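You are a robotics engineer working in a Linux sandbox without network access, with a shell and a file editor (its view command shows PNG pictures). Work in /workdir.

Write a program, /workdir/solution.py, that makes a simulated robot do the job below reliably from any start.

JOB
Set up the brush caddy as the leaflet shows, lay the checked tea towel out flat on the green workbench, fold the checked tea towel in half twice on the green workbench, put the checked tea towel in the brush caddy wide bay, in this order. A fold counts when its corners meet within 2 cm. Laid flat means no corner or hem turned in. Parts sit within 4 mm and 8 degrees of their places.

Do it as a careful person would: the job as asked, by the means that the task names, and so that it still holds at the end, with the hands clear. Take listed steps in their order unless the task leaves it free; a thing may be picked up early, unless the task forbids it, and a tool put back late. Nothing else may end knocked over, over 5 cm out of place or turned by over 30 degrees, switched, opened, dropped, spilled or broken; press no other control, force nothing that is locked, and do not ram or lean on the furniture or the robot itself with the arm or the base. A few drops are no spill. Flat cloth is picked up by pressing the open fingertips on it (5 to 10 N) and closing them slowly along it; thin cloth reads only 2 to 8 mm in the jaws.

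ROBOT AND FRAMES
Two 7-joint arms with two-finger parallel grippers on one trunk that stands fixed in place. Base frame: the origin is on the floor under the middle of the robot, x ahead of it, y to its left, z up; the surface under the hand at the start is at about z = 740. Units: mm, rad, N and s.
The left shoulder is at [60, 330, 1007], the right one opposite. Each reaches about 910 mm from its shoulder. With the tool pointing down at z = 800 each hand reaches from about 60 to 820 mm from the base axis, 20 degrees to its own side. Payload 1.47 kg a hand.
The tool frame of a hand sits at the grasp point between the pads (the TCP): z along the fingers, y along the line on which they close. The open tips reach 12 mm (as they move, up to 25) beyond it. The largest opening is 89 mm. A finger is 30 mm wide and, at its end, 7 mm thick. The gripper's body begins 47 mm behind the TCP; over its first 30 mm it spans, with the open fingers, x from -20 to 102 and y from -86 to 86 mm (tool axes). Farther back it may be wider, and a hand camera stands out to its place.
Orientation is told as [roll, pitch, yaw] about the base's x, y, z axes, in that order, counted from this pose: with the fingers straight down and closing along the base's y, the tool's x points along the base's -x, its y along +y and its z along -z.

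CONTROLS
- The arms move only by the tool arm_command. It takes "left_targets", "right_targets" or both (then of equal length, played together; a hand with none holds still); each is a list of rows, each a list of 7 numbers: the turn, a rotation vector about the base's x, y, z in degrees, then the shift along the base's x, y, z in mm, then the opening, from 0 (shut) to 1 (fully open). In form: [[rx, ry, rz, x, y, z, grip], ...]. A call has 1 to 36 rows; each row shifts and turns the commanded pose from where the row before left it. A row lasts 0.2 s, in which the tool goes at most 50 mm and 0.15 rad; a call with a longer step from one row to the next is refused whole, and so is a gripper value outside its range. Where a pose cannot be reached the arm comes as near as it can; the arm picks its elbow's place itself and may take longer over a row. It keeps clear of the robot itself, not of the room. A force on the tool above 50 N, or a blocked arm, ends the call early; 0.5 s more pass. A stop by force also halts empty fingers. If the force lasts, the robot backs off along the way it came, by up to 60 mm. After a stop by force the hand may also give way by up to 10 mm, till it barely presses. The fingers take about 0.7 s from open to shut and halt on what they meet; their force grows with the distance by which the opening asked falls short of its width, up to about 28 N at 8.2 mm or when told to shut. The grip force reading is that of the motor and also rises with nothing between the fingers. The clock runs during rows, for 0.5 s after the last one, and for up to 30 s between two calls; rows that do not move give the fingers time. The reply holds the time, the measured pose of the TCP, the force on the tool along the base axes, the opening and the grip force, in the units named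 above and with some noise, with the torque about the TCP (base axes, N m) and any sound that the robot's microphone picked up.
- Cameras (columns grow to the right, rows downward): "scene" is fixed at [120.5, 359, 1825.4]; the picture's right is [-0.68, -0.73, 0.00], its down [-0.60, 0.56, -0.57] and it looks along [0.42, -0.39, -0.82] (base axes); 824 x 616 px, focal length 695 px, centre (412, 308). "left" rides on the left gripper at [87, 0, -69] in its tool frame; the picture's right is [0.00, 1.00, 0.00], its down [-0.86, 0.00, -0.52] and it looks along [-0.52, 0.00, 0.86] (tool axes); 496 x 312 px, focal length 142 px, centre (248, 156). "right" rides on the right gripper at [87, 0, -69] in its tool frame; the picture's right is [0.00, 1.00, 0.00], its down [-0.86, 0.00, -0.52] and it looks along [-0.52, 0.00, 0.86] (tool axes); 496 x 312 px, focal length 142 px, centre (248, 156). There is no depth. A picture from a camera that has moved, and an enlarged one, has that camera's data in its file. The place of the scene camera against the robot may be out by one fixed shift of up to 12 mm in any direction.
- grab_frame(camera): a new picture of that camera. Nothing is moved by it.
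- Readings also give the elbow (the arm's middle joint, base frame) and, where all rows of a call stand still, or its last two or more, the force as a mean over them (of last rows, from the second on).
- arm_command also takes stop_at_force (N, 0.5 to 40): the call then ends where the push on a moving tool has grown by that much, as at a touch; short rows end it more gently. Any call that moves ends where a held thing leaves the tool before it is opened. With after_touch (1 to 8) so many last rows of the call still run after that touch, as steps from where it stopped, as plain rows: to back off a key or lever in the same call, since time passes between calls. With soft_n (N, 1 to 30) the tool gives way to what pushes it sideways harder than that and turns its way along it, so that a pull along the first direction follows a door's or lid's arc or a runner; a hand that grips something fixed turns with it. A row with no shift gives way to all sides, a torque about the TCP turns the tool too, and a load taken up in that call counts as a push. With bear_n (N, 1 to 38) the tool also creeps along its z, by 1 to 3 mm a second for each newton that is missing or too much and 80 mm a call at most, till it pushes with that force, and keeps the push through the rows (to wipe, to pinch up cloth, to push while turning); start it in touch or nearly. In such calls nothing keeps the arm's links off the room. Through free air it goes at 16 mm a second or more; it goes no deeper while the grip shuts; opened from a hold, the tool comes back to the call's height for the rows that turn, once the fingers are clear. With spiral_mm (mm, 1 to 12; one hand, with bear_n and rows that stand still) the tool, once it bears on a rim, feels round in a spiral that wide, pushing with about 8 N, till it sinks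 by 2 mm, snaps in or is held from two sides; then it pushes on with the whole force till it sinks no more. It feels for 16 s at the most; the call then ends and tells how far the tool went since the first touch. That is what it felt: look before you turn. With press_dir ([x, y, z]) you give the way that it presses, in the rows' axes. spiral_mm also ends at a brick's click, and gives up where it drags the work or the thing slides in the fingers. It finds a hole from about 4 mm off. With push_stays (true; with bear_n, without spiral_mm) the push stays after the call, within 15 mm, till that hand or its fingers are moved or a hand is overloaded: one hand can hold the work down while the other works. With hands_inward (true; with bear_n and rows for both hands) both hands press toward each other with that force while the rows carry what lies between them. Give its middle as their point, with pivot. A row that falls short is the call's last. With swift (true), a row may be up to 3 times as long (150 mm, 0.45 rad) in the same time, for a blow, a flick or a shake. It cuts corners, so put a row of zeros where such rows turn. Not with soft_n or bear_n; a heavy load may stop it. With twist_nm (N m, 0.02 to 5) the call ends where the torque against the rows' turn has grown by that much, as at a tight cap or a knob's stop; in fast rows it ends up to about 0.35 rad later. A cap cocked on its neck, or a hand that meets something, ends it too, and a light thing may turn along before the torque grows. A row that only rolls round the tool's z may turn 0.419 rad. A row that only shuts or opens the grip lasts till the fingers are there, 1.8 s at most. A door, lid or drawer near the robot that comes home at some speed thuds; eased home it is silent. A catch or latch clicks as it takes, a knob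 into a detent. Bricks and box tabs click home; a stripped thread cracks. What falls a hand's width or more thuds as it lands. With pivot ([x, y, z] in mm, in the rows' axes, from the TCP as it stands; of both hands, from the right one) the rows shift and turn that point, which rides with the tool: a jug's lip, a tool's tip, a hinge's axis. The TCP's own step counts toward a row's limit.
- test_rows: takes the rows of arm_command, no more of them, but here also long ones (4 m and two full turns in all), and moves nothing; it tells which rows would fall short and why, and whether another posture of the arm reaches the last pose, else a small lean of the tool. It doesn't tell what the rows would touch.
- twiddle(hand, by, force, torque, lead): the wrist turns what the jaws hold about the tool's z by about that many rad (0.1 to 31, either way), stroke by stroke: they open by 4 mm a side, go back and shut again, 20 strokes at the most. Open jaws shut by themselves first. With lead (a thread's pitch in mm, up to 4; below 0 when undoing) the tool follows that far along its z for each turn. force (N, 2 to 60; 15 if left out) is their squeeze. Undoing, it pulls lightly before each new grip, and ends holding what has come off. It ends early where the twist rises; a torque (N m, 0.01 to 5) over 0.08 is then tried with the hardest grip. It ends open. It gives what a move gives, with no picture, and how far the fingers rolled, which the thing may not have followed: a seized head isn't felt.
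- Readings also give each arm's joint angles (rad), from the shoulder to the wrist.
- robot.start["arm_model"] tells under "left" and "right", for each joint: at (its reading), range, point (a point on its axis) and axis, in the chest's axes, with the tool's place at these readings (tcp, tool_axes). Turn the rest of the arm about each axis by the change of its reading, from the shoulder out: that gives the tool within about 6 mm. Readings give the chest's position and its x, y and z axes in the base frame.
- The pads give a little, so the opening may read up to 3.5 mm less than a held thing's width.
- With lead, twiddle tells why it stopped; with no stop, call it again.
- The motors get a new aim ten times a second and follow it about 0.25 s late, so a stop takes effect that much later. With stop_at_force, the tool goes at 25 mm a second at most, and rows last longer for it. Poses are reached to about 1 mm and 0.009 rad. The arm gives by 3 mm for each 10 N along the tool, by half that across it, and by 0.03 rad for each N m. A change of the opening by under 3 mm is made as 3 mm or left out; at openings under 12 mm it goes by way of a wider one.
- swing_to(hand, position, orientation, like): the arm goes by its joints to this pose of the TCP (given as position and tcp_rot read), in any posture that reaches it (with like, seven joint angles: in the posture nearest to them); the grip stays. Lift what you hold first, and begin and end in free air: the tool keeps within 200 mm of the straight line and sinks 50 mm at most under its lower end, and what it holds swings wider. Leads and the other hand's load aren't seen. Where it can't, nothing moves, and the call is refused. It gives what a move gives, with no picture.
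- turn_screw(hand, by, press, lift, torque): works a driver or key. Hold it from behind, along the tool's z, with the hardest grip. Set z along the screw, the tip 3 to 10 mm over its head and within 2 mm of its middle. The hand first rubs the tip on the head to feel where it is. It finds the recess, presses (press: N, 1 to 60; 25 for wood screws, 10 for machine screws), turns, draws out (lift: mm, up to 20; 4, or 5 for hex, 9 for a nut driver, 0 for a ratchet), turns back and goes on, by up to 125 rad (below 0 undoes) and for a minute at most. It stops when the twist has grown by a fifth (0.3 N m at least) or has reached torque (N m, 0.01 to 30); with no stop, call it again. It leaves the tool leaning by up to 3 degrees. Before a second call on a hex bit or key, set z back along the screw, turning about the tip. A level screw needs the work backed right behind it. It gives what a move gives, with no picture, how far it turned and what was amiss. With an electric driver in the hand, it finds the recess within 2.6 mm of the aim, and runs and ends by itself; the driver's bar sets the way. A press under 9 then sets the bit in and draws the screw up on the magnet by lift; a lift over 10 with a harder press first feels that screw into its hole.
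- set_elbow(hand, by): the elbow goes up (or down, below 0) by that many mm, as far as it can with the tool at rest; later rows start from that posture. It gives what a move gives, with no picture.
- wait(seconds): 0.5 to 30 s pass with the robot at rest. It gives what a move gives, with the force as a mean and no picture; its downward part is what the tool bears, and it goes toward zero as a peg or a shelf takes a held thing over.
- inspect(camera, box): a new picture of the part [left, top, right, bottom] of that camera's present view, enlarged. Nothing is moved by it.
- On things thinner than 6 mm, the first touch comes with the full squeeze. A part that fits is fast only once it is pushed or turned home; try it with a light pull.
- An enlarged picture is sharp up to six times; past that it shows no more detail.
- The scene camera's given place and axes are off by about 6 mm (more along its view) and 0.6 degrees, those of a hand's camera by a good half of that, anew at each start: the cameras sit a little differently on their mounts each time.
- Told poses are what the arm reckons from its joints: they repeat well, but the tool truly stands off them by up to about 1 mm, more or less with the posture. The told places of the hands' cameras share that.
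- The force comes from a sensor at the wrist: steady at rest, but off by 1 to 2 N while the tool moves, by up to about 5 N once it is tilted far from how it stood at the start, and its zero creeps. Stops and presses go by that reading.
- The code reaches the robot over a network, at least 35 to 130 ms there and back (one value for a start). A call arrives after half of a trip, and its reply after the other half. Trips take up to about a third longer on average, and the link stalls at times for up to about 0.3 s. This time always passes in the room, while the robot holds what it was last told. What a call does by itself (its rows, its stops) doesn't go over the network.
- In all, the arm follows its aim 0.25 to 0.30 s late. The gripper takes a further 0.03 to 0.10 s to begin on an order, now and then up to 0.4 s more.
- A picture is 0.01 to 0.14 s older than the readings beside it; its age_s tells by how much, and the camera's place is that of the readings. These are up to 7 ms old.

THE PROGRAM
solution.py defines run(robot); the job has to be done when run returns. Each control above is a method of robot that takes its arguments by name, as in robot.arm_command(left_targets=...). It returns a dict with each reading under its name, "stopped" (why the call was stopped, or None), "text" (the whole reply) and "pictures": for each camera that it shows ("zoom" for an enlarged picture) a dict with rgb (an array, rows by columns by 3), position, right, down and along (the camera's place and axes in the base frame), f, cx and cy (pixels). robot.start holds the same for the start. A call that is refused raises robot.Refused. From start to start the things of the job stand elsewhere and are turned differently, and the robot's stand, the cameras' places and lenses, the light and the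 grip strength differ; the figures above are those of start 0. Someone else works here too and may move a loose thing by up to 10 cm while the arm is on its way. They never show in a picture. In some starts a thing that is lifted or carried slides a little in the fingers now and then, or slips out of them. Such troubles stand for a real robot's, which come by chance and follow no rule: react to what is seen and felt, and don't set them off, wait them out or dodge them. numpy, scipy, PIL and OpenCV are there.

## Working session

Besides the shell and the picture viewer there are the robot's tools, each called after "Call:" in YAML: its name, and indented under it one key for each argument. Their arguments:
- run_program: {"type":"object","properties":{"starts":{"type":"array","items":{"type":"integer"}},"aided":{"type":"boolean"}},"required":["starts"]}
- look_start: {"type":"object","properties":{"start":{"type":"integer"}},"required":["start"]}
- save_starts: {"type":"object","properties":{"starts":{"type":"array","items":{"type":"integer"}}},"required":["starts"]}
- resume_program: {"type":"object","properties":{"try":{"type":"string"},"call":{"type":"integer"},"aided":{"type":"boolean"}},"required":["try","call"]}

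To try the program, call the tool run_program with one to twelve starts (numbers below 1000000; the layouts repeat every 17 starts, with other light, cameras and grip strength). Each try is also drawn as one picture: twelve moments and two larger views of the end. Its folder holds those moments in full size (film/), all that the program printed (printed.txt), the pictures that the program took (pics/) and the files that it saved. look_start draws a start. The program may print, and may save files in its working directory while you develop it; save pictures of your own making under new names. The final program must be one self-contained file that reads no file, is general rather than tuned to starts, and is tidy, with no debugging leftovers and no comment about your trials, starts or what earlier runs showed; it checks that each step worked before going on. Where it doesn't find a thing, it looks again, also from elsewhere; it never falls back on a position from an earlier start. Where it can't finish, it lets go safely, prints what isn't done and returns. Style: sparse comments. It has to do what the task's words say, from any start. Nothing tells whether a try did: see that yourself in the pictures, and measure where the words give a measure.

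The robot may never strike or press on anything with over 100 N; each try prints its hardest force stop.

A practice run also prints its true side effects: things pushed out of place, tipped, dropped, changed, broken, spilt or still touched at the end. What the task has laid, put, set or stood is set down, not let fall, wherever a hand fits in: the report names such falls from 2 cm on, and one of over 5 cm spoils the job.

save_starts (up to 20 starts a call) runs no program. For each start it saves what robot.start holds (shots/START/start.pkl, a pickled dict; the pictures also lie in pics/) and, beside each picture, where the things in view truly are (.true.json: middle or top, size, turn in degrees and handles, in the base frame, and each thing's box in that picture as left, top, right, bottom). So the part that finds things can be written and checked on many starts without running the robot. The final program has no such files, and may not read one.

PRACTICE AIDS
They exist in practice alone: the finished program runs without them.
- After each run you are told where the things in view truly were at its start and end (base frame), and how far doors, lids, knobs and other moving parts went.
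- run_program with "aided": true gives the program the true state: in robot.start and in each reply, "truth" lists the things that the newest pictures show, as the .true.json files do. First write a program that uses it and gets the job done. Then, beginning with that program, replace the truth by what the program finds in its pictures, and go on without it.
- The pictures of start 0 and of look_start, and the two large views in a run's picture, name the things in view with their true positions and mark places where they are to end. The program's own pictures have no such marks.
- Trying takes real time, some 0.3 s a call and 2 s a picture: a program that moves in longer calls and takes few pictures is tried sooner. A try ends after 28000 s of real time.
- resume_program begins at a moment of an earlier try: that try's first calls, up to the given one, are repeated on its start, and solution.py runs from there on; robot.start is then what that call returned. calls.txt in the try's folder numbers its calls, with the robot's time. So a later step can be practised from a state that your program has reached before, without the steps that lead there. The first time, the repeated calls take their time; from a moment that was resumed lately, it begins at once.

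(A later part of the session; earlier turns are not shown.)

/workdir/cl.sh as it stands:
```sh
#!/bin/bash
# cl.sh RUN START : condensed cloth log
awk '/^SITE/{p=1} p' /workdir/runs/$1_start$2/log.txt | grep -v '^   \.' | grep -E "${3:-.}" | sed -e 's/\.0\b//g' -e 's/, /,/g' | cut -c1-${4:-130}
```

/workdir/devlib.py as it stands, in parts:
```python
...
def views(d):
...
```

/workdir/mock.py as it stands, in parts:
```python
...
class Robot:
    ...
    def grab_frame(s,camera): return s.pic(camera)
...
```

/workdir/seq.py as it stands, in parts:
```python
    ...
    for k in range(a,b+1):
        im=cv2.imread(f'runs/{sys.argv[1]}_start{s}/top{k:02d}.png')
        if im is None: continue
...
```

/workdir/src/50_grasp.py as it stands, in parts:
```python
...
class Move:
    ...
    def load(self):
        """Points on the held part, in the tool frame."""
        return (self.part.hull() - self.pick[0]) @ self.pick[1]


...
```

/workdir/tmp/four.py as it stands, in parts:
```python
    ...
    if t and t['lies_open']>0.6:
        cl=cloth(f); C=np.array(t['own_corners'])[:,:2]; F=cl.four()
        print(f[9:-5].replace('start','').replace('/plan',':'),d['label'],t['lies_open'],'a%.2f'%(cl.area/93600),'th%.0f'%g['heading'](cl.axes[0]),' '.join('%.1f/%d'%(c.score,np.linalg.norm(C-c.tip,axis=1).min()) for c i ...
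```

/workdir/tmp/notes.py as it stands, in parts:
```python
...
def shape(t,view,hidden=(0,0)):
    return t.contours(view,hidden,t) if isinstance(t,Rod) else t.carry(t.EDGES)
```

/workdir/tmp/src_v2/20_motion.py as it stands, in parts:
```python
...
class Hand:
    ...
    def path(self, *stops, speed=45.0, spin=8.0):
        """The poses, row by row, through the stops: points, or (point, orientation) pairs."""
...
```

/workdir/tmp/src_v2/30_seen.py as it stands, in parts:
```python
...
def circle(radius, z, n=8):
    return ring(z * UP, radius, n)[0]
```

View /workdir/tmp/m.png

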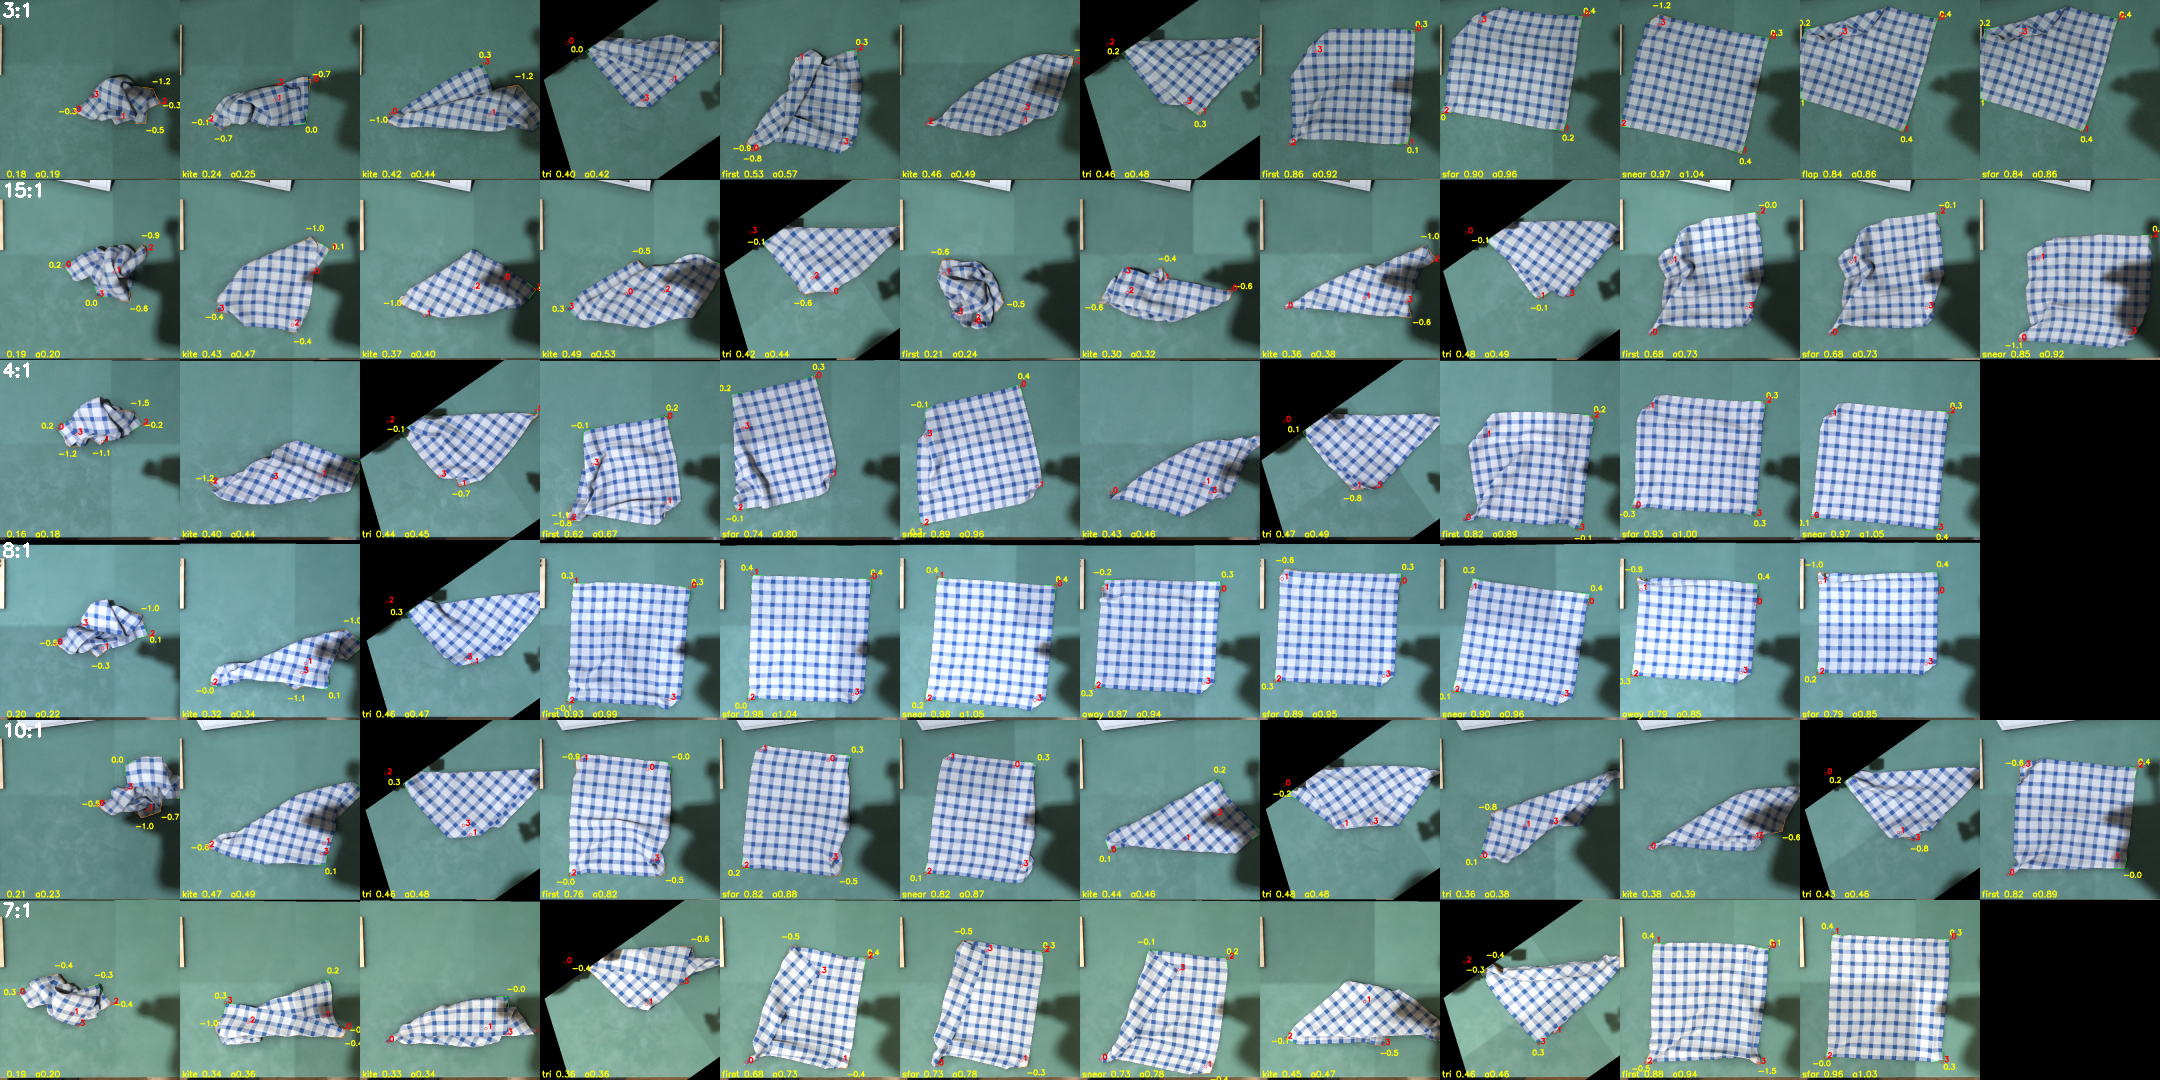

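```bash
cd /workdir; for s in 0 1 2 6 12 13; do echo == $s; awk '/^MARK fold2/{p=1} /^MARK restore/{p=0} p' runs/049_start$s/log.txt | cut -c1-200 | head -22; done; ls runs | sed 's/_start.*//' | uniq -c | tail -22 | tr '\n' ' '; ls exp; which gcc cc g++ clang
```

```text
== 0
MARK fold2 639.0
CARRY 850.0 100.0
   . 640.3 rt1095 r 3 [398.2, -406.4, 866.1] y-179 l0 j3 -0.2 F [0.0, 0.5, 0.6] g 88.8 0.0  
   . 641.1 rt1096 r 1 [396.9, -407.5, 866.0] y-179 l0 j3 -0.2 F [0.3, 0.2, 0.5] g 88.8 0.0  
   . 642.4 rt1097 r 0 [397.1, -407.3, 865.8] y-179 l0 j3 0.1 F [0.1, 0.1, 0.5] g 88.8 0.0 {'swing': [-0.367, -0.262, 0.145, 2.627, 0.051, 0.775, -0.274]} 
   . 643.4 rt1097 r 2 [397.6, -407.1, 786.2] y-179 l0 j3 0.1 F [0.4, 0.4, 0.5] g 88.8 0.0  
   . 645.6 rt1102 r 1 [398.3, -407.9, 754.5] y-179 l0 j3 0.1 F [0.3, 0.4, 2.0] g 88.8 0.2 {'stop_at_force': 2.5} stopped in row 1 (right hand): the force on the tool changed by as much as was asked; t
   . 650.4 rt1120 r 15 [400.2, -408.0, 766.9] y-179 l1 j3 0.1 F [0.4, -0.1, 9.1] g 3.6 27.6 {'bear_n': 10.0, 'press_dir': [0, 0, -1]} 
PINCH right [397.5, -407.5] -179.5 0.0 3.6 27.6 766.9
   . 651.2 rt1123 r 1 [397.8, -407.6, 774.3] y-179 l0 j3 0.1 F [0.4, 0.3, 0.6] g 3.6 28.1  
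   . 656.0 rt1141 r 20 [413.9, -689.9, 964.6] y180 l0 j3 -0.2 F [0.1, 0.3, 0.2] g 3.6 27.9  
AIR [400.3, 40.3, 1059.5] [413.9, -689.9, 964.6] 35.5 3.6
TOWEL [[476, -672, 834], [450, -638, 836], [460, -651, 807], [479, -659, 840]] 0.08 977.0 [43.0, 33.0, 39.0, 15.0]
   . 660.9 rt1163 r 21 [416.5, -446.6, 772.3] y180 l15 j3 0.0 F [0.3, -1.2, 4.6] g 3.6 27.8  
   . 663.8 rt1177 r 4 [416.9, -446.7, 773.8] y180 l15 j3 0.0 F [0.1, 0.6, 2.0] g 23.3 0.1  
   . 665.4 rt1182 r 5 [416.1, -446.4, 871.0] y180 l15 j3 -0.0 F [0.2, -0.3, 0.1] g 23.5 0.0  
   . 666.2 rt1182 r 1 [415.6, -446.2, 890.1] y180 l15 j3 -0.0 F [0.4, -0.2, 0.4] g 23.5 0.0  
   . 667.8 rt1184 r 5 [365.8, -464.9, 1102.6] y180 l13 j3 -0.0 F [-0.2, -0.5, 0.0] g 88.3 0.2  
TOWEL [[480, -549, 741], [452, -517, 741], [463, -558, 741], [478, -533, 741]] 0.22 786.0 [43.0, 42.0, 29.0, 16.0]
   . 669.8 rt1187 r 5 [344.0, -485.8, 882.9] y-180 l13 j3 -0.1 F [0.1, 0.4, -0.2] g 88.3 0.0  
TOWEL [[480, -549, 741], [452, -517, 741], [463, -558, 741], [478, -533, 741]] 0.22 786.0 [43.0, 42.0, 29.0, 16.0]
== 1
MARK fold2 683.9
CARRY 850.0 100.0
   . 686.0 rt1136 r 3 [388.7, -416.9, 866.0] y-180 l0 j3 -0.1 F [-0.1, -0.9, -0.4] g 88.8 0.1  
   . 686.8 rt1137 r 1 [388.8, -416.8, 866.1] y-180 l0 j3 -0.1 F [-0.3, -0.6, -0.4] g 88.8 0.1  
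   . 687.8 rt1138 r 2 [389.2, -415.5, 785.8] y-180 l0 j3 -0.1 F [-0.1, -0.7, -0.5] g 88.8 0.0  
   . 690.0 rt1141 r 1 [388.9, -415.3, 754.5] y-180 l0 j3 -0.1 F [-0.2, 0.1, 1.5] g 88.8 0.9 {'stop_at_force': 2.5} stopped in row 1 (right hand): the force on the tool changed by as much as was asked;
   . 700.5 rt1173 r 15 [391.4, -416.3, 766.9] y-180 l0 j3 -0.1 F [0.1, 0.3, 10.2] g 8.8 10.8 {'bear_n': 10.0, 'press_dir': [0, 0, -1]} 
PINCH right [389.0, -416.1] -179.79 0.0 8.8 10.8 766.9
   . 702.0 rt1180 r 1 [389.9, -415.5, 774.1] y-180 l0 j3 -0.1 F [-0.2, -0.4, -0.4] g 8.4 9.6  
   . 706.8 rt1199 r 20 [414.9, -689.8, 965.2] y180 l0 j3 -0.4 F [-0.1, -0.4, -1.0] g 8.4 9.2  
AIR [399.9, 39.8, 1061.4] [414.9, -689.8, 965.2] 36.4 8.4
TOWEL [[466, -673, 793], [450, -651, 802], [490, -702, 834], [470, -694, 820]] 0.07 974.0 [29.0, 72.0, 26.0, 34.0]
   . 711.7 rt1223 r 21 [415.4, -446.4, 772.0] y-180 l15 j3 -0.1 F [-0.7, -0.9, 1.2] g 8.0 9.4  
   . 713.1 rt1228 r 4 [415.4, -445.8, 771.9] y-180 l15 j3 -0.1 F [-0.1, 0.5, 1.6] g 24.0 0.0  
   . 714.7 rt1233 r 5 [414.7, -446.8, 872.5] y-180 l15 j3 -0.2 F [-0.3, -0.7, -0.2] g 24.4 0.1  
   . 715.5 rt1234 r 1 [414.3, -446.5, 888.8] y180 l15 j3 -0.2 F [-0.4, -0.3, -0.3] g 24.4 0.1  
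   . 717.1 rt1235 r 5 [365.6, -464.6, 1103.4] y-180 l13 j3 -0.1 F [-0.3, -0.6, -0.5] g 88.8 0.1  
TOWEL [[470, -582, 743], [462, -564, 741], [490, -544, 742], [472, -558, 753]] 0.29 758.0 [20.0, 34.0, 25.0, 26.0]
   . 719.2 rt1238 r 5 [343.6, -492.2, 883.7] y180 l13 j3 -0.2 F [-0.2, -0.9, -0.1] g 88.8 0.1  
TOWEL [[470, -582, 743], [462, -564, 741], [490, -544, 742], [472, -558, 753]] 0.29 758.0 [20.0, 34.0, 25.0, 26.0]
== 2
MARK fold2 632.9
CARRY 850.0 100.0
   . 634.4 rt1034 r 3 [378.8, -400.4, 866.6] y180 l0 j3 0.1 F [0.0, -0.8, 0.2] g 88.8 0.1  
   . 635.2 rt1035 r 1 [377.3, -400.7, 865.4] y180 l0 j3 0.1 F [-0.1, -0.6, 0.4] g 88.8 0.0  
   . 636.2 rt1036 r 2 [378.1, -400.6, 786.9] y-180 l1 j3 0.1 F [0.2, -0.4, 0.3] g 88.8 0.1  
   . 638.4 rt1039 r 1 [379.4, -400.7, 754.8] y-180 l0 j3 0.1 F [-0.4, -0.1, 1.7] g 88.8 0.7 {'stop_at_force': 2.5} stopped in row 1 (right hand): the force on the tool changed by as much as was asked;
   . 644.0 rt1060 r 15 [381.3, -400.4, 767.3] y-180 l0 j3 0.1 F [-1.2, 0.5, 12.0] g 10.8 23.1 {'bear_n': 10.0, 'press_dir': [0, 0, -1]} 
PINCH right [378.2, -400.5] 180.0 0.0 10.8 23.1 767.3
   . 644.8 rt1064 r 1 [378.7, -400.2, 774.6] y-180 l0 j3 0.1 F [0.2, -0.5, 0.3] g 10.8 23.8  
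   . 649.4 rt1080 r 20 [393.0, -690.4, 965.4] y180 l0 j3 -0.3 F [-0.1, -0.6, 0.0] g 10.8 23.0  
AIR [400.0, 39.5, 1060.6] [393.0, -690.4, 965.4] 35.7 10.8
TOWEL [[445, -705, 828], [458, -693, 825], [365, -591, 742], [352, -716, 741]] 0.14 969.0 [18.0, 161.0, 126.0, 128.0]
   . 654.2 rt1097 r 21 [394.5, -446.5, 771.2] y-180 l15 j3 -0.1 F [-0.3, -0.5, 3.0] g 10.8 22.6  
   . 655.6 rt1101 r 4 [393.4, -445.4, 770.8] y-180 l15 j3 -0.1 F [-0.1, 0.7, 1.6] g 23.1 0.1  
   . 657.2 rt1105 r 5 [393.8, -446.0, 871.1] y-180 l15 j3 -0.1 F [0.1, -0.1, 0.1] g 23.7 0.1  
   . 658.0 rt1105 r 1 [393.2, -445.7, 889.5] y180 l15 j3 -0.1 F [0.3, -0.1, -0.1] g 23.7 0.1  
   . 659.6 rt1107 r 5 [344.4, -466.0, 1102.9] y-180 l13 j3 -0.0 F [-0.3, -0.5, -0.4] g 88.8 0.0  
TOWEL [[457, -546, 746], [481, -540, 746], [370, -556, 741], [317, -659, 758]] 0.31 786.0 [25.0, 112.0, 117.0, 180.0]
   . 661.8 rt1110 r 6 [315.7, -521.9, 883.1] y-180 l13 j3 -0.2 F [-0.2, -0.5, -0.3] g 88.8 0.0  
TOWEL [[457, -546, 746], [481, -540, 746], [370, -556, 741], [317, -659, 758]] 0.31 786.0 [25.0, 112.0, 117.0, 180.0]
== 6
MARK fold2 822.3
CARRY 850.0 100.0
   . 823.9 rt1517 r 3 [390.0, -406.0, 866.0] y-180 l0 j3 -0.1 F [0.1, 0.3, -0.4] g 88.7 0.0  
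   . 824.8 rt1518 r 1 [388.8, -406.0, 866.0] y-180 l0 j3 -0.1 F [0.3, 0.6, -0.4] g 88.7 0.1  
   . 826.0 rt1519 r 0 [388.9, -405.8, 866.1] y-180 l0 j3 0.1 F [0.4, 0.5, -0.6] g 88.7 0.1 {'swing': [-0.337, -0.293, 0.113, 2.655, 0.044, 0.778, -0.264]} 
   . 827.1 rt1520 r 2 [389.4, -405.7, 786.0] y-180 l0 j3 0.1 F [0.7, 0.4, -0.5] g 88.7 0.1  
   . 829.4 rt1524 r 1 [389.4, -405.6, 754.6] y-180 l0 j3 0.1 F [0.7, 0.8, 0.5] g 88.7 0.1 {'stop_at_force': 2.5} stopped in row 1 (right hand): the force on the tool changed by as much as was asked; t
   . 835.7 rt1546 r 15 [391.4, -407.3, 766.8] y180 l1 j3 0.1 F [-0.7, -2.5, 10.0] g 4.0 27.9 {'bear_n': 10.0, 'press_dir': [0, 0, -1]} 
PINCH right [389.2, -405.8] -179.8 0.0 4.0 27.9 766.8
   . 836.6 rt1550 r 1 [388.8, -405.0, 773.9] y-180 l0 j3 0.1 F [0.3, 0.8, -0.4] g 4.0 27.7  
   . 841.3 rt1574 r 20 [415.7, -691.5, 966.0] y180 l0 j3 -0.3 F [0.4, 0.2, -0.4] g 4.0 27.8  
AIR [400.9, 39.0, 1060.4] [415.7, -691.5, 966.0] 36.4 4.0
TOWEL [[487, -710, 832], [484, -687, 833], [485, -672, 806], [480, -672, 815]] 0.07 976.0 [23.0, 31.0, 10.0, 42.0]
   . 846.3 rt1599 r 21 [414.6, -446.0, 770.7] y-180 l15 j3 -0.0 F [-0.5, 0.3, 1.0] g 4.0 27.8  
   . 853.2 rt1618 r 4 [414.8, -445.7, 771.1] y-180 l15 j3 -0.0 F [0.1, 1.3, 2.1] g 23.9 0.1  
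   . 854.9 rt1622 r 5 [415.0, -446.2, 870.2] y-180 l15 j3 -0.0 F [0.0, 0.4, -0.4] g 23.6 0.2  
   . 855.8 rt1623 r 1 [414.8, -446.0, 890.3] y-180 l15 j3 -0.1 F [0.1, 0.7, -0.4] g 23.6 0.1  
   . 857.5 rt1624 r 5 [365.4, -465.5, 1103.1] y180 l13 j3 -0.0 F [0.6, 0.4, -0.7] g 88.7 0.0  
TOWEL [[487, -551, 754], [482, -552, 747], [482, -578, 745], [486, -563, 745]] 0.27 754.0 [9.0, 26.0, 16.0, 15.0]
   . 860.1 rt1627 r 5 [346.2, -487.2, 883.2] y-180 l13 j3 -0.1 F [0.5, 0.9, -0.5] g 88.7 0.1  
TOWEL [[487, -551, 754], [482, -552, 747], [482, -578, 745], [486, -563, 745]] 0.27 754.0 [9.0, 26.0, 16.0, 15.0]
== 12
MARK fold2 544.8
CARRY 850.0 100.0
   . 546.8 rt996 r 3 [389.7, -419.5, 865.4] y-180 l0 j3 0.1 F [0.1, 0.2, 0.0] g 88.7 0.0  
   . 548.4 rt997 r 1 [389.8, -417.9, 866.5] y-180 l0 j3 0.1 F [-0.1, 0.1, 0.2] g 88.7 0.1  
   . 549.4 rt999 r 2 [390.5, -418.2, 785.9] y-180 l0 j3 0.1 F [-0.1, 0.0, 0.7] g 88.7 0.1  
   . 551.6 rt1003 r 1 [390.7, -418.6, 754.8] y-180 l0 j3 0.1 F [-0.2, 0.0, 1.6] g 88.7 0.5 {'stop_at_force': 2.5} stopped in row 1 (right hand): the force on the tool changed by as much as was asked; 
   . 557.8 rt1028 r 15 [392.5, -419.2, 767.3] y-180 l1 j3 0.1 F [-0.2, -0.4, 9.2] g 11.6 27.8 {'bear_n': 10.0, 'press_dir': [0, 0, -1]} 
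PINCH right [390.0, -418.8] -179.73 0.0 11.6 27.8 767.3
   . 558.6 rt1032 r 1 [389.9, -418.7, 775.5] y-180 l0 j3 0.1 F [0.0, 0.2, 0.0] g 11.3 27.4  
   . 563.1 rt1054 r 19 [414.9, -690.7, 964.3] y-180 l1 j3 -0.3 F [0.1, 0.1, -0.4] g 11.3 26.9  
AIR [400.4, 39.1, 1060.3] [414.9, -690.7, 964.3] 36.5 11.3
TOWEL [[475, -726, 835], [476, -702, 832], [476, -672, 801], [472, -662, 805]] 0.08 969.0 [24.0, 43.0, 11.0, 71.0]
   . 568.0 rt1075 r 21 [416.1, -445.4, 772.1] y180 l15 j3 -0.0 F [-0.7, -0.2, 2.0] g 11.3 27.6  
   . 569.3 rt1080 r 4 [416.2, -445.4, 772.0] y180 l15 j3 -0.0 F [0.0, 1.1, 1.8] g 24.4 0.1  
   . 570.9 rt1085 r 5 [414.9, -445.7, 870.8] y180 l15 j3 -0.1 F [0.0, 0.2, -0.2] g 24.4 0.1  
   . 571.7 rt1086 r 1 [415.4, -445.2, 890.5] y180 l15 j3 -0.1 F [0.0, 0.0, 0.3] g 24.4 0.0  
   . 573.3 rt1087 r 5 [365.8, -466.7, 1102.7] y180 l13 j3 -0.0 F [0.3, 0.1, 0.1] g 88.7 0.0  
TOWEL [[485, -549, 760], [480, -550, 745], [479, -577, 748], [479, -572, 741]] 0.26 772.0 [16.0, 27.0, 9.0, 30.0]
   . 575.3 rt1090 r 5 [345.9, -487.5, 884.2] y-180 l13 j3 -0.1 F [0.1, -0.3, -0.1] g 88.7 0.1  
TOWEL [[485, -549, 760], [480, -550, 745], [479, -577, 748], [479, -572, 741]] 0.26 772.0 [16.0, 27.0, 9.0, 30.0]
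== 13
MARK fold2 650.3
CARRY 850.0 100.0
   . 651.9 rt1057 r 3 [427.4, -413.7, 865.8] y180 l0 j3 0.6 F [0.1, -0.4, 0.6] g 88.8 0.0  
   . 652.7 rt1058 r 1 [427.4, -413.8, 866.7] y180 l0 j3 0.6 F [0.1, -0.3, 0.5] g 88.8 0.1  
   . 654.5 rt1059 r 2 [427.4, -415.4, 785.9] y180 l0 j3 0.6 F [0.1, -0.4, 0.5] g 88.8 0.0  
   . 656.7 rt1065 r 1 [427.9, -414.7, 754.4] y180 l0 j3 0.6 F [0.1, -0.5, 1.7] g 88.8 0.5 {'stop_at_force': 2.5} stopped in row 1 (right hand): the force on the tool changed by as much as was asked; t
   . 660.9 rt1082 r 15 [429.4, -416.4, 767.0] y180 l0 j3 0.6 F [-0.3, -1.7, 9.7] g 9.6 27.5 {'bear_n': 10.0, 'press_dir': [0, 0, -1]} 
PINCH right [427.5, -413.9] 179.83 0.0 9.6 27.5 767.0
   . 661.8 rt1085 r 1 [427.2, -415.2, 774.5] y180 l0 j3 0.6 F [0.5, -0.5, 0.2] g 9.2 26.8  
   . 666.5 rt1099 r 20 [454.7, -690.5, 965.2] y-180 l0 j3 0.3 F [0.2, -0.3, -0.1] g 9.2 26.3  
AIR [399.8, 39.8, 1059.4] [454.7, -690.5, 965.2] 36.4 9.2
TOWEL [[513, -714, 829], [387, -692, 749], [451, -601, 741], [522, -657, 793]] 0.15 964.0 [151.0, 112.0, 104.0, 68.0]
   . 671.4 rt1118 r 21 [455.2, -445.3, 771.0] y180 l15 j3 0.6 F [0.0, -0.8, 0.2] g 9.2 26.6  
   . 678.0 rt1132 r 4 [455.4, -445.1, 771.2] y180 l15 j3 0.6 F [0.0, -0.1, 1.1] g 24.0 0.2  
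   . 679.7 rt1135 r 5 [455.4, -445.8, 870.6] y180 l15 j3 0.6 F [-0.3, -0.5, -0.1] g 24.0 0.0  
   . 680.5 rt1136 r 1 [454.8, -444.9, 890.2] y180 l15 j3 0.6 F [0.1, -0.5, 0.3] g 24.0 0.2  
   . 682.3 rt1137 r 5 [405.6, -465.8, 1103.8] y-180 l13 j3 0.4 F [0.1, 0.1, 0.0] g 88.8 0.1  
TOWEL [[539, -533, 757], [413, -641, 745], [448, -571, 741], [543, -575, 741]] 0.33 785.0 [166.0, 78.0, 95.0, 45.0]
   . 684.6 rt1140 r 6 [382.4, -522.7, 883.2] y180 l13 j3 0.5 F [0.4, -0.3, 0.9] g 88.8 0.1  
TOWEL [[539, -533, 757], [413, -641, 745], [448, -571, 741], [543, -575, 741]] 0.33 785.0 [166.0, 78.0, 95.0, 45.0]
      4 028      12 029       1 030       1 031       1 032       1 033       1 034       1 035       1 036       1 037       1 038       1 039       1 040       1 041       1 042       1 043       1 044       4 045       1 046       1 047      12 048      12 049 a1.py
a2.py
base0.py
c2.py
common.py
e1.py
e2.py
f0.py
f1.py
g0.py
g1.py
g2.py
g3.py
k1.py
k2.py
leaf.json
s1.py
s2.py
t1.py
t10.py
t11.py
t2.py
t3.py
t4.py
t5.py
t6.py
t7.py
t8.py
t9.pywhich: no gcc in (/usr/local/sbin:/usr/local/bin:/usr/sbin:/usr/bin:/sbin:/bin)
which: no cc in (/usr/local/sbin:/usr/local/bin:/usr/sbin:/usr/bin:/sbin:/bin)
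which: no g++ in (/usr/local/sbin:/usr/local/bin:/usr/sbin:/usr/bin:/sbin:/bin)
which: no clang in (/usr/local/sbin:/usr/local/bin:/usr/sbin:/usr/bin:/sbin:/bin)
```

```bash
cd /workdir; cat > tmp/close.py <<'E'
import sys; sys.path.insert(0,'/workdir')
from devlib import *
rows=[]
for s in sys.argv[2].split():
    vs=[v for v in views(f'runs/{sys.argv[1]}_start{s}') if v['tag']=='close']
    ims=[]
    for v in vs:
        im=cv2.imread(v['file']); h=330; ims.append(cv2.resize(im,(int(im.shape[1]*h/im.shape[0]),h),interpolation=cv2.INTER_AREA))
    r=np.hstack(ims); cv2.putText(r,s,(2,20),0,.7,(0,255,255),2); rows.append(r)
W=max(r.shape[1] for r in rows)
cv2.imwrite('tmp/m.png',np.vstack([np.pad(r,((0,0),(0,W-r.shape[1]),(0,0))) for r in rows]))
E
python3 tmp/close.py 049 "0 1 6 12"
```

```text
(no output)
```

View /workdir/tmp/m.png

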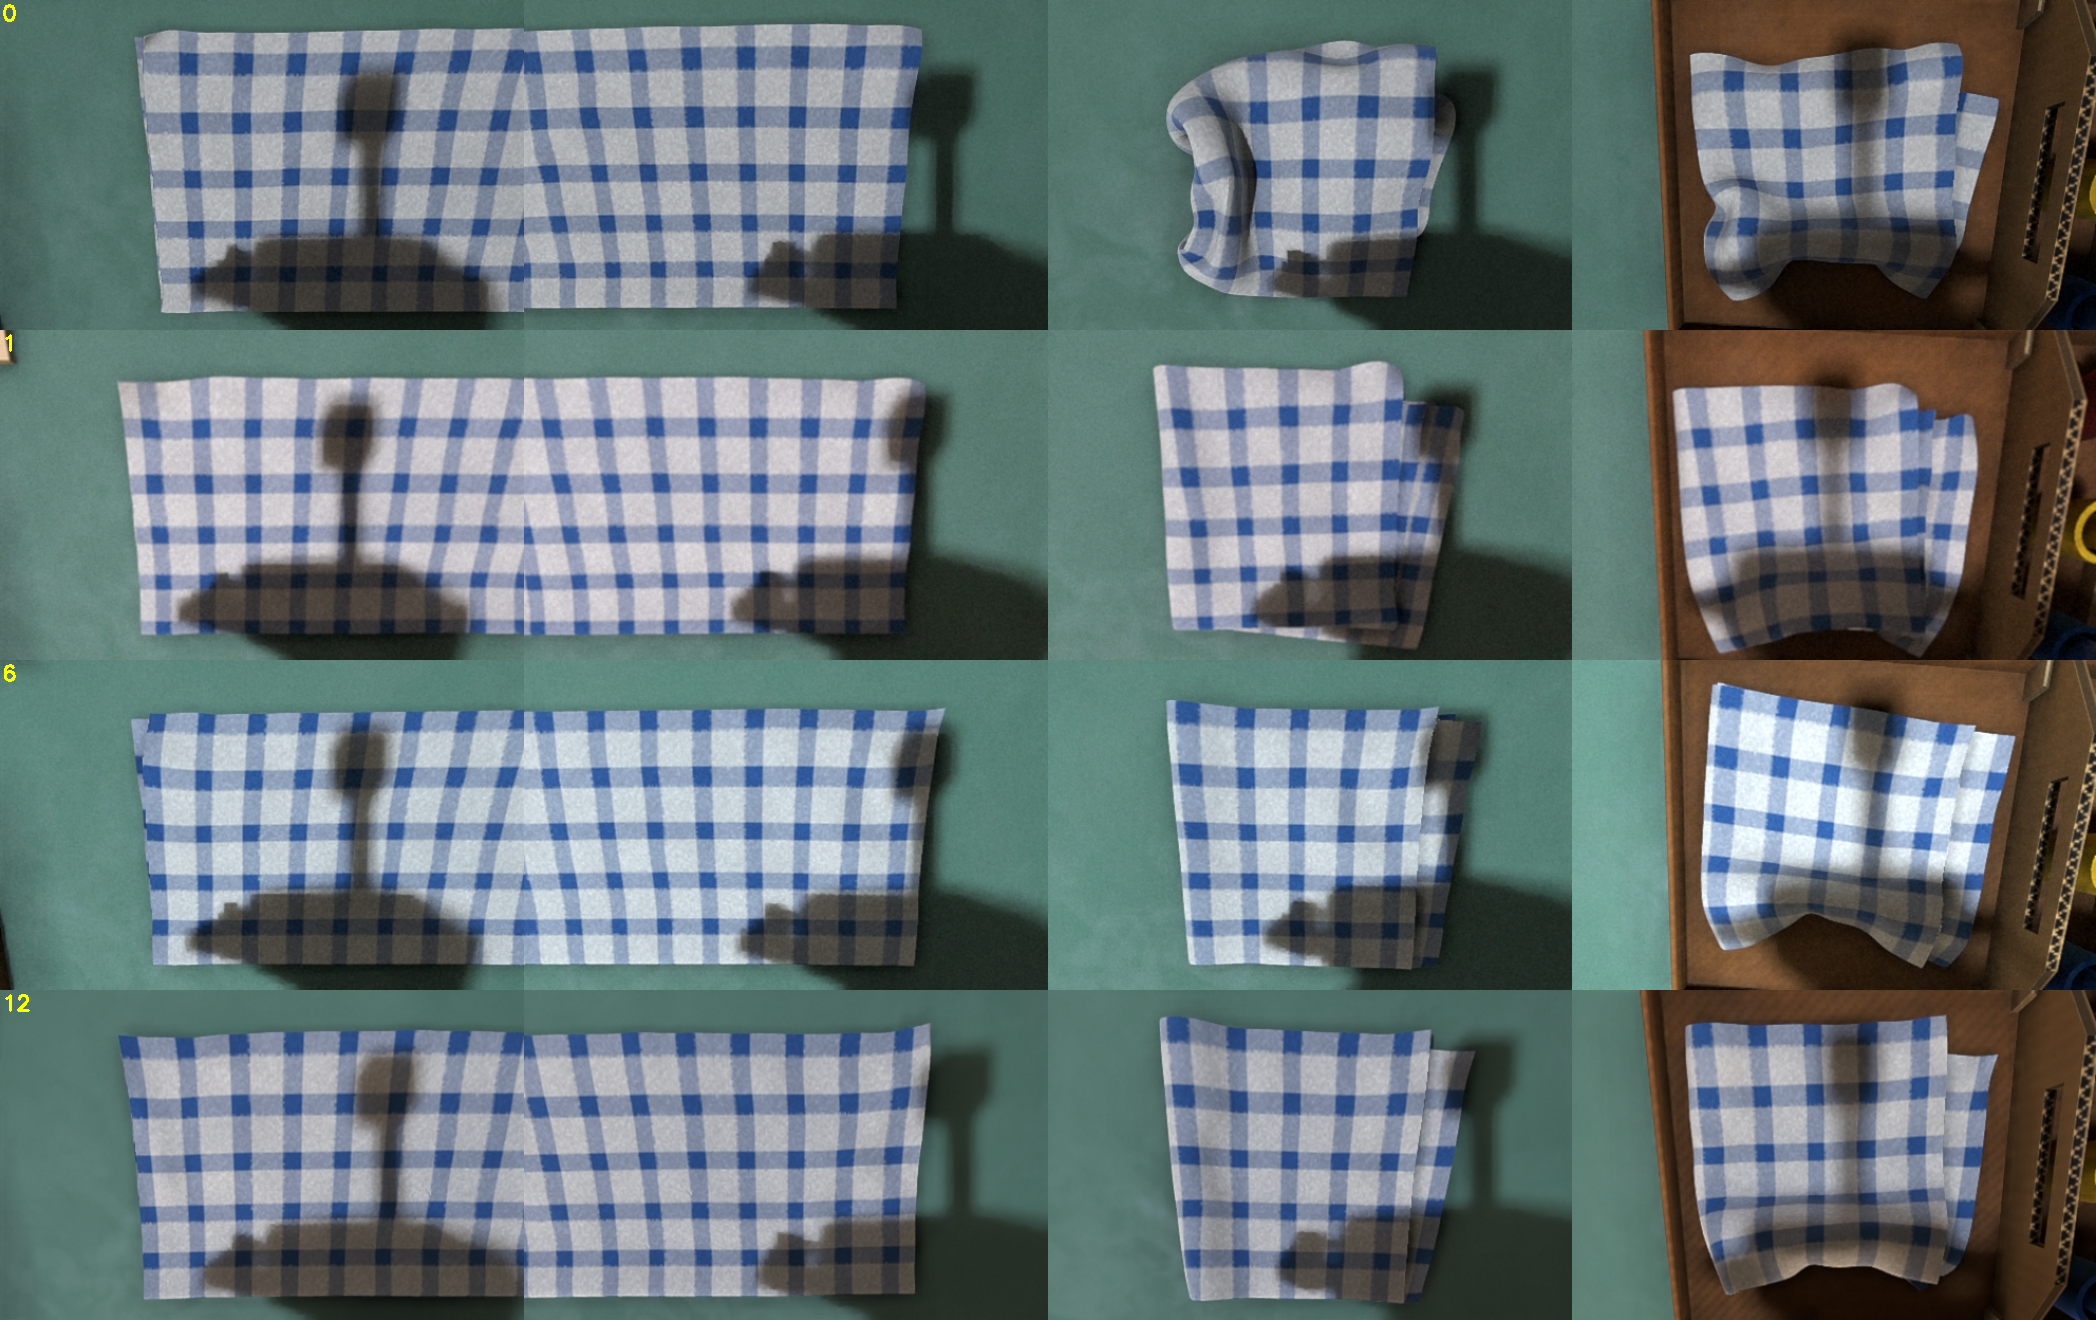

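```bash
cd /workdir; cp solution.py tmp/sol_049.py; cat > solution.py <<'E'
import time
def run(robot):
    t=time.time()
    for i in range(6): robot.grab_frame(camera="scene")
    print("from",t%10000,"to",time.time()%10000)
E
head -3 runs/049_start0/calls.txt; for s in 0 1 2 6 12 13; do echo $s; grep -n 'MARK fold' runs/049_start$s/log.txt | tr '\n' ' '; echo; done
```

```text
1 0.8 s arm_command
2 6.7 s arm_command
3 12.3 s arm_command
0
481:MARK fold1 592.5 521:MARK fold2 639.0 
1
489:MARK fold1 636.3 529:MARK fold2 683.9 
2
455:MARK fold1 579.2 495:MARK fold2 632.9 
6
582:MARK fold1 764.7 623:MARK fold2 822.3 
12
417:MARK fold1 495.9 457:MARK fold2 544.8 
13
462:MARK fold1 601.5 501:MARK fold2 650.3 
```

Call:
resume_program:
  try: "049_start0"
  call: 2
  aided: true

```text
start 0: the program ran to its end; ended at 7 s after 6 calls; force stops 0; side effects: none; picture: runs/050_start0/film.png
truly, at the start (base frame, mm): brush caddy middle [373.0, -60.0, 760.0], turned -93.0 degrees; caddy handle middle [628.0, -101.0, 791.0], turned -89.0 degrees; red tube middle [538.0, 24.0, 783.0], turned -89.0 degrees; red stencil brush middle [593.0, -25.0, 811.0], turned -89.0 degrees; paste stick middle [549.0, -78.0, 787.0], turned -89.0 degrees; yellow tube middle [539.0, -26.0, 783.0], turned -89.0 degrees; yellow stencil brush middle [591.0, 75.0, 811.0], turned -89.0 degrees; paste stick middle [573.0, -131.0, 787.0], turned -131.0 degrees; blue tube middle [695.0, 72.0, 754.0], turned -91.0 degrees; blue stencil brush middle [592.0, 25.0, 811.0], turned -89.0 degrees; paste stick middle [555.0, -242.0, 752.0], turned -175.0 degrees; checked tea towel middle [547.0, -355.0, 762.0], its own corners [[506.0, -242.0, 741.0], [490.0, -346.0, 741.0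], [536.0, -460.0, 741.0], [560.0, -295.0, 748.0]], 20% lying open; green workbench top [648.0, -298.0, 740.0], turned -90.0 degrees; brush caddy wide bay top [376.0, -5.0, 748.0], turned -93.0 degrees; brush board middle [579.0, -50.0, 758.0], turned -89.0 degrees; small yellow t-shirt middle [519.0, 437.0, 772.0], its own corners (two of the hem, then the upper outer ends) [[428.0, 407.0, 746.0], [515.0, 399.0, 742.0], [593.0, 366.0, 743.0], [487.0, 532.0, 741.0]], the middle of its top edge [608.0, 483.0, 747.0], 23% lying open
truly, at the end (base frame, mm): brush caddy middle [373.0, -60.0, 760.0], turned -93.0 degrees; caddy handle middle [628.0, -101.0, 791.0], turned -89.0 degrees; red tube middle [538.0, 24.0, 783.0], turned -89.0 degrees; red stencil brush middle [593.0, -25.0, 811.0], turned -89.0 degrees; paste stick middle [549.0, -78.0, 787.0], turned -89.0 degrees; yellow tube middle [539.0, -26.0, 783.0], turned -89.0 degrees; yellow stencil brush middle [591.0, 75.0, 811.0], turned -89.0 degrees; paste stick middle [573.0, -131.0, 787.0], turned -131.0 degrees; blue tube middle [695.0, 72.0, 754.0], turned -91.0 degrees; blue stencil brush middle [592.0, 25.0, 811.0], turned -89.0 degrees; paste stick middle [555.0, -242.0, 752.0], turned -175.0 degrees; checked tea towel middle [547.0, -355.0, 762.0], its own corners [[506.0, -242.0, 741.0], [490.0, -346.0, 741.0], [536.0, -460.0, 741.0], [560.0, -295.0, 748.0]], 20% lying open; green workbench top [648.0, -298.0, 740.0], turned -90.0 degrees; brush caddy wide bay top [376.0, -5.0, 748.0], turned -93.0 degrees; small yellow t-shirt middle [519.0, 437.0, 772.0], its own corners (two of the hem, then the upper outer ends) [[428.0, 407.0, 746.0], [515.0, 399.0, 742.0], [593.0, 366.0, 743.0], [487.0, 532.0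, 741.0]], the middle of its top edge [608.0, 483.0, 747.0], 23% lying open
from 5477.186219930649 to 5482.320545434952
```

Call:
resume_program:
  try: "049_start1"
  call: 2
  aided: true

```text
start 1: the program ran to its end; ended at 7 s after 6 calls; force stops 0; side effects: none; picture: runs/051_start1/film.png
truly, at the start (base frame, mm): brush caddy middle [334.0, -55.0, 760.0], turned -93.0 degrees; caddy handle middle [581.0, -160.0, 791.0], turned -90.0 degrees; red tube middle [493.0, -33.0, 783.0], turned -90.0 degrees; red stencil brush middle [547.0, -83.0, 811.0], turned -90.0 degrees; paste stick middle [503.0, -136.0, 787.0], turned -90.0 degrees; yellow tube middle [493.0, -83.0, 783.0], turned -90.0 degrees; yellow stencil brush middle [547.0, 17.0, 811.0], turned -90.0 degrees; paste stick middle [547.0, -209.0, 787.0], turned -32.0 degrees; blue tube middle [627.0, 70.0, 754.0], turned -51.0 degrees; blue stencil brush middle [547.0, -33.0, 811.0], turned -90.0 degrees; paste stick middle [527.0, -301.0, 752.0], turned -179.0 degrees; checked tea towel middle [369.0, -456.0, 766.0], its own corners [[366.0, -346.0, 741.0], [330.0, -458.0, 742.0], [370.0, -567.0, 741.0], [374.0, -387.0, 781.0]], 18% lying open; green workbench top [598.0, -348.0, 740.0], turned -90.0 degrees; brush caddy wide bay top [337.0, 0.0, 748.0], turned -93.0 degrees; small yellow t-shirt middle [469.0, 387.0, 772.0], its own corners (two of the hem, then the upper outer ends) [[378.0, 357.0, 746.0], [465.0, 349.0, 742.0], [543.0, 316.0, 743.0], [437.0, 482.0, 741.0]], the middle of its top edge [558.0, 433.0, 747.0], 23% lying open; brush board middle [533.0, -108.0, 758.0], turned -90.0 degrees
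truly, at the end (base frame, mm): brush caddy middle [334.0, -55.0, 760.0], turned -93.0 degrees; caddy handle middle [581.0, -160.0, 791.0], turned -90.0 degrees; red tube middle [493.0, -33.0, 783.0], turned -90.0 degrees; red stencil brush middle [547.0, -83.0, 811.0], turned -90.0 degrees; paste stick middle [503.0, -136.0, 787.0], turned -90.0 degrees; yellow tube middle [493.0, -83.0, 783.0], turned -90.0 degrees; yellow stencil brush middle [547.0, 17.0, 811.0], turned -90.0 degrees; paste stick middle [547.0, -209.0, 787.0], turned -32.0 degrees; blue tube middle [627.0, 70.0, 754.0], turned -51.0 degrees; blue stencil brush middle [547.0, -33.0, 811.0], turned -90.0 degrees; paste stick middle [527.0, -301.0, 752.0], turned -179.0 degrees; checked tea towel middle [369.0, -456.0, 766.0], its own corners [[366.0, -346.0, 741.0], [330.0, -458.0, 742.0], [370.0, -567.0, 741.0], [374.0, -387.0, 781.0]], 18% lying open; green workbench top [598.0, -348.0, 740.0], turned -90.0 degrees; brush caddy wide bay top [337.0, 0.0, 748.0], turned -93.0 degrees; small yellow t-shirt middle [469.0, 387.0, 772.0], its own corners (two of the hem, then the upper outer ends) [[378.0, 357.0, 746.0], [465.0, 349.0, 742.0], [543.0, 316.0, 743.0], [437.0, 482.0, 741.0]], the middle of its top edge [558.0, 433.0, 747.0], 23% lying open; brush board middle [533.0, -108.0, 758.0], turned -90.0 degrees
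from 5522.189868450165 to 5527.44575881958
```

```bash
cd /workdir; for s in 8 4 3; do echo == $s; ./cl.sh 049 $s 'MARK|TOWEL' | tail -32; done; cat > tmp/crop.py <<'E'
import sys,json,cv2,numpy as np
rows=[]
for spec in sys.argv[2].split():
    s,c,r=spec.split(':'); a,b=map(int,r.split('-')); ims=[]
    for k in range(a,b+1):
        f=f'runs/{sys.argv[1]}_start{s}/plan{k:02d}'
        try: J=json.load(open(f+'.json'))
        except FileNotFoundError: continue
        im=np.pad(cv2.imread(f+'.png'),((60,60),(60,60),(0,0))); C=np.array(J['truth']['own_corners'])[int(c)]
        i,j=(np.array(J['origin'])-C[:2]).astype(int)+60
        p=cv2.resize(im[i-55:i+55,j-55:j+55],None,fx=2.4,fy=2.4,interpolation=cv2.INTER_CUBIC); cv2.circle(p,(132,132),4,(0,0,255),1)
        cv2.putText(p,'%s:%d %s z%d'%(s,k,J['label'],C[2]),(2,16),0,.55,(0,255,255),2); ims.append(p)
    rows.append(np.hstack(ims))
W=max(r.shape[1] for r in rows)
cv2.imwrite('tmp/m.png',np.vstack([np.pad(r,((0,0),(0,W-r.shape[1]),(0,0))) for r in rows]))
E
python3 tmp/crop.py 049 "8:3:3-10 4:1:7-11 3:3:7-11 10:3:3-6"
```

```text
== 8
TOWEL [[432,-319,741],[421,-436,741],[453,-550,741],[480,-382,742]] 0.2 792 [118,118,170,79]
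MARK kite 431.7
TOWEL [[430,-638,748],[384,-494,741],[332,-257,750],[361,-484,741]] 0.32 776 [151,243,229,169]
MARK tri 472.5
TOWEL [[374,-635,1034],[365,-455,829],[377,-250,1009],[376,-442,842]] 0.2 1037 [273,273,254,272]
TOWEL [[544,-649,759],[384,-461,741],[537,-247,749],[395,-443,741]] 0.46 771 [248,263,242,255]
MARK first 537
TOWEL [[387,-477,776],[444,-258,841],[402,-260,1054],[385,-493,1055]] 0.12 1090 [235,217,234,279]
TOWEL [[574,-554,741],[585,-259,741],[286,-249,741],[294,-502,741]] 0.93 758 [295,299,253,285]
MARK sfar 569.7
TOWEL [[596,-555,741],[607,-260,741],[294,-250,741],[307,-511,741]] 0.98 754 [295,313,261,292]
MARK snear 597.4
TOWEL [[578,-568,741],[599,-273,741],[292,-243,741],[292,-517,741]] 0.98 747 [296,308,274,291]
MARK away 623
TOWEL [[407,-532,1047],[417,-240,1049],[405,-210,814],[414,-484,807]] 0.11 1073 [292,237,274,245]
TOWEL [[565,-529,746],[569,-236,741],[324,-215,741],[334,-489,741]] 0.87 754 [293,246,274,234]
MARK sfar 685.9
TOWEL [[585,-530,744],[595,-235,742],[340,-216,741],[352,-489,741]] 0.89 753 [295,256,273,237]
MARK snear 715.7
TOWEL [[534,-548,742],[571,-257,741],[314,-212,741],[303,-485,741]] 0.9 748 [293,261,273,239]
MARK away 741.7
TOWEL [[404,-525,1024],[420,-237,1040],[428,-214,830],[413,-483,833]] 0.11 1076 [289,211,269,196]
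TOWEL [[533,-518,741],[568,-232,741],[353,-209,741],[361,-482,741]] 0.79 769 [288,216,273,176]
MARK sfar 801
TOWEL [[561,-524,741],[586,-231,741],[359,-224,741],[383,-495,741]] 0.79 759 [294,227,272,180]
MARK snear 829.9
== 4
TOWEL [[520,-322,741],[489,-436,741],[532,-534,741],[507,-369,771]] 0.16 814 [118,107,170,57]
MARK kite 443.7
TOWEL [[434,-633,744],[403,-530,741],[385,-257,741],[396,-408,741]] 0.4 783 [108,274,151,228]
MARK tri 480.9
TOWEL [[374,-638,1032],[375,-449,822],[379,-255,1003],[398,-382,875]] 0.13 1038 [283,265,181,301]
TOWEL [[566,-620,750],[379,-429,751],[538,-249,743],[402,-378,741]] 0.44 771 [267,240,187,292]
MARK first 539.9
TOWEL [[421,-464,817],[396,-473,1027],[405,-263,1050],[394,-303,918]] 0.14 1086 [212,211,138,192]
TOWEL [[547,-494,758],[335,-493,741],[294,-254,760],[431,-310,741]] 0.62 770 [213,243,149,218]
MARK sfar 574.3
TOWEL [[649,-416,752],[403,-455,741],[318,-220,741],[522,-236,741]] 0.74 772 [249,250,205,221]
MARK snear 605.8
TOWEL [[627,-478,752],[376,-523,741],[281,-235,741],[503,-243,741]] 0.89 760 [255,303,222,266]
MARK kite 631.7
TOWEL [[361,-257,750],[384,-489,741],[492,-643,746],[361,-505,741]] 0.43 771 [233,188,190,248]
MARK tri 666.5
TOWEL [[379,-243,1019],[377,-415,849],[375,-637,1033],[345,-462,863]] 0.2 1043 [242,288,246,271]
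TOWEL [[539,-240,758],[374,-417,742],[538,-642,758],[374,-467,768]] 0.47 777 [243,279,240,281]
MARK first 729.8
TOWEL [[400,-248,1069],[399,-300,850],[389,-520,820],[387,-531,1038]] 0.14 1086 [225,222,218,285]
TOWEL [[294,-240,748],[502,-291,743],[550,-561,741],[269,-524,744]] 0.82 766 [214,274,283,285]
MARK sfar 763.7
TOWEL [[325,-215,757],[573,-250,743],[587,-542,741],[304,-517,745]] 0.93 757 [251,292,284,303]
MARK snear 793.1
TOWEL [[299,-210,750],[554,-256,745],[561,-551,741],[269,-521,748]] 0.97 755 [259,295,294,312]
MARK toward 817.8
TOWEL [[418,-286,1042],[439,-275,872],[394,-561,830],[397,-587,1066]] 0.14 1086 [172,293,237,303]
== 3
TOWEL [[369,-366,741],[351,-477,741],[389,-580,741],[406,-409,747]] 0.18 807 [112,110,172,57]
MARK kite 422.4
TOWEL [[445,-510,741],[397,-417,741],[345,-247,741],[436,-421,742]] 0.24 794 [105,178,196,89]
MARK kite 466.1
TOWEL [[364,-256,741],[361,-503,745],[347,-647,746],[488,-486,741]] 0.42 767 [247,145,214,261]
MARK tri 504.2
TOWEL [[381,-252,1010],[380,-502,933],[374,-650,1025],[382,-431,836]] 0.18 1048 [262,174,289,250]
TOWEL [[540,-247,747],[445,-507,742],[545,-650,755],[397,-435,741]] 0.4 780 [277,175,261,236]
MARK first 570.5
TOWEL [[404,-260,1054],[454,-308,904],[401,-500,821],[400,-499,1047]] 0.12 1099 [165,216,226,239]
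TOWEL [[272,-259,741],[500,-373,770],[523,-521,750],[288,-484,742]] 0.53 775 [257,151,238,226]
MARK kite 606.6
TOWEL [[490,-617,741],[342,-483,743],[339,-246,755],[374,-487,748]] 0.46 769 [200,237,244,174]
MARK tri 641.7
TOWEL [[379,-646,1020],[338,-474,857],[377,-251,1021],[358,-436,850]] 0.23 1043 [240,280,253,271]
TOWEL [[524,-655,741],[364,-480,762],[537,-249,760],[389,-442,741]] 0.46 777 [238,289,244,252]
MARK first 693.4
TOWEL [[393,-500,780],[396,-548,1069],[402,-258,1063],[386,-298,860]] 0.14 1094 [293,290,208,217]
TOWEL [[571,-566,746],[287,-548,747],[286,-253,749],[518,-318,741]] 0.86 759 [285,295,241,254]
MARK sfar 727.6
TOWEL [[607,-536,742],[320,-487,750],[366,-185,749],[593,-279,741]] 0.9 750 [291,305,246,257]
MARK snear 754.2
TOWEL [[552,-553,742],[265,-482,750],[334,-178,745],[586,-276,741]] 0.97 752 [296,312,270,279]
MARK flap 781.1
TOWEL [[600,-525,742],[319,-436,748],[413,-143,745],[563,-281,743]] 0.84 766 [295,308,204,247]
MARK sfar 812
TOWEL [[600,-525,742],[319,-436,748],[413,-143,745],[563,-281,743]] 0.84 766 [295,308,204,247]
MARK kite 816.4
```

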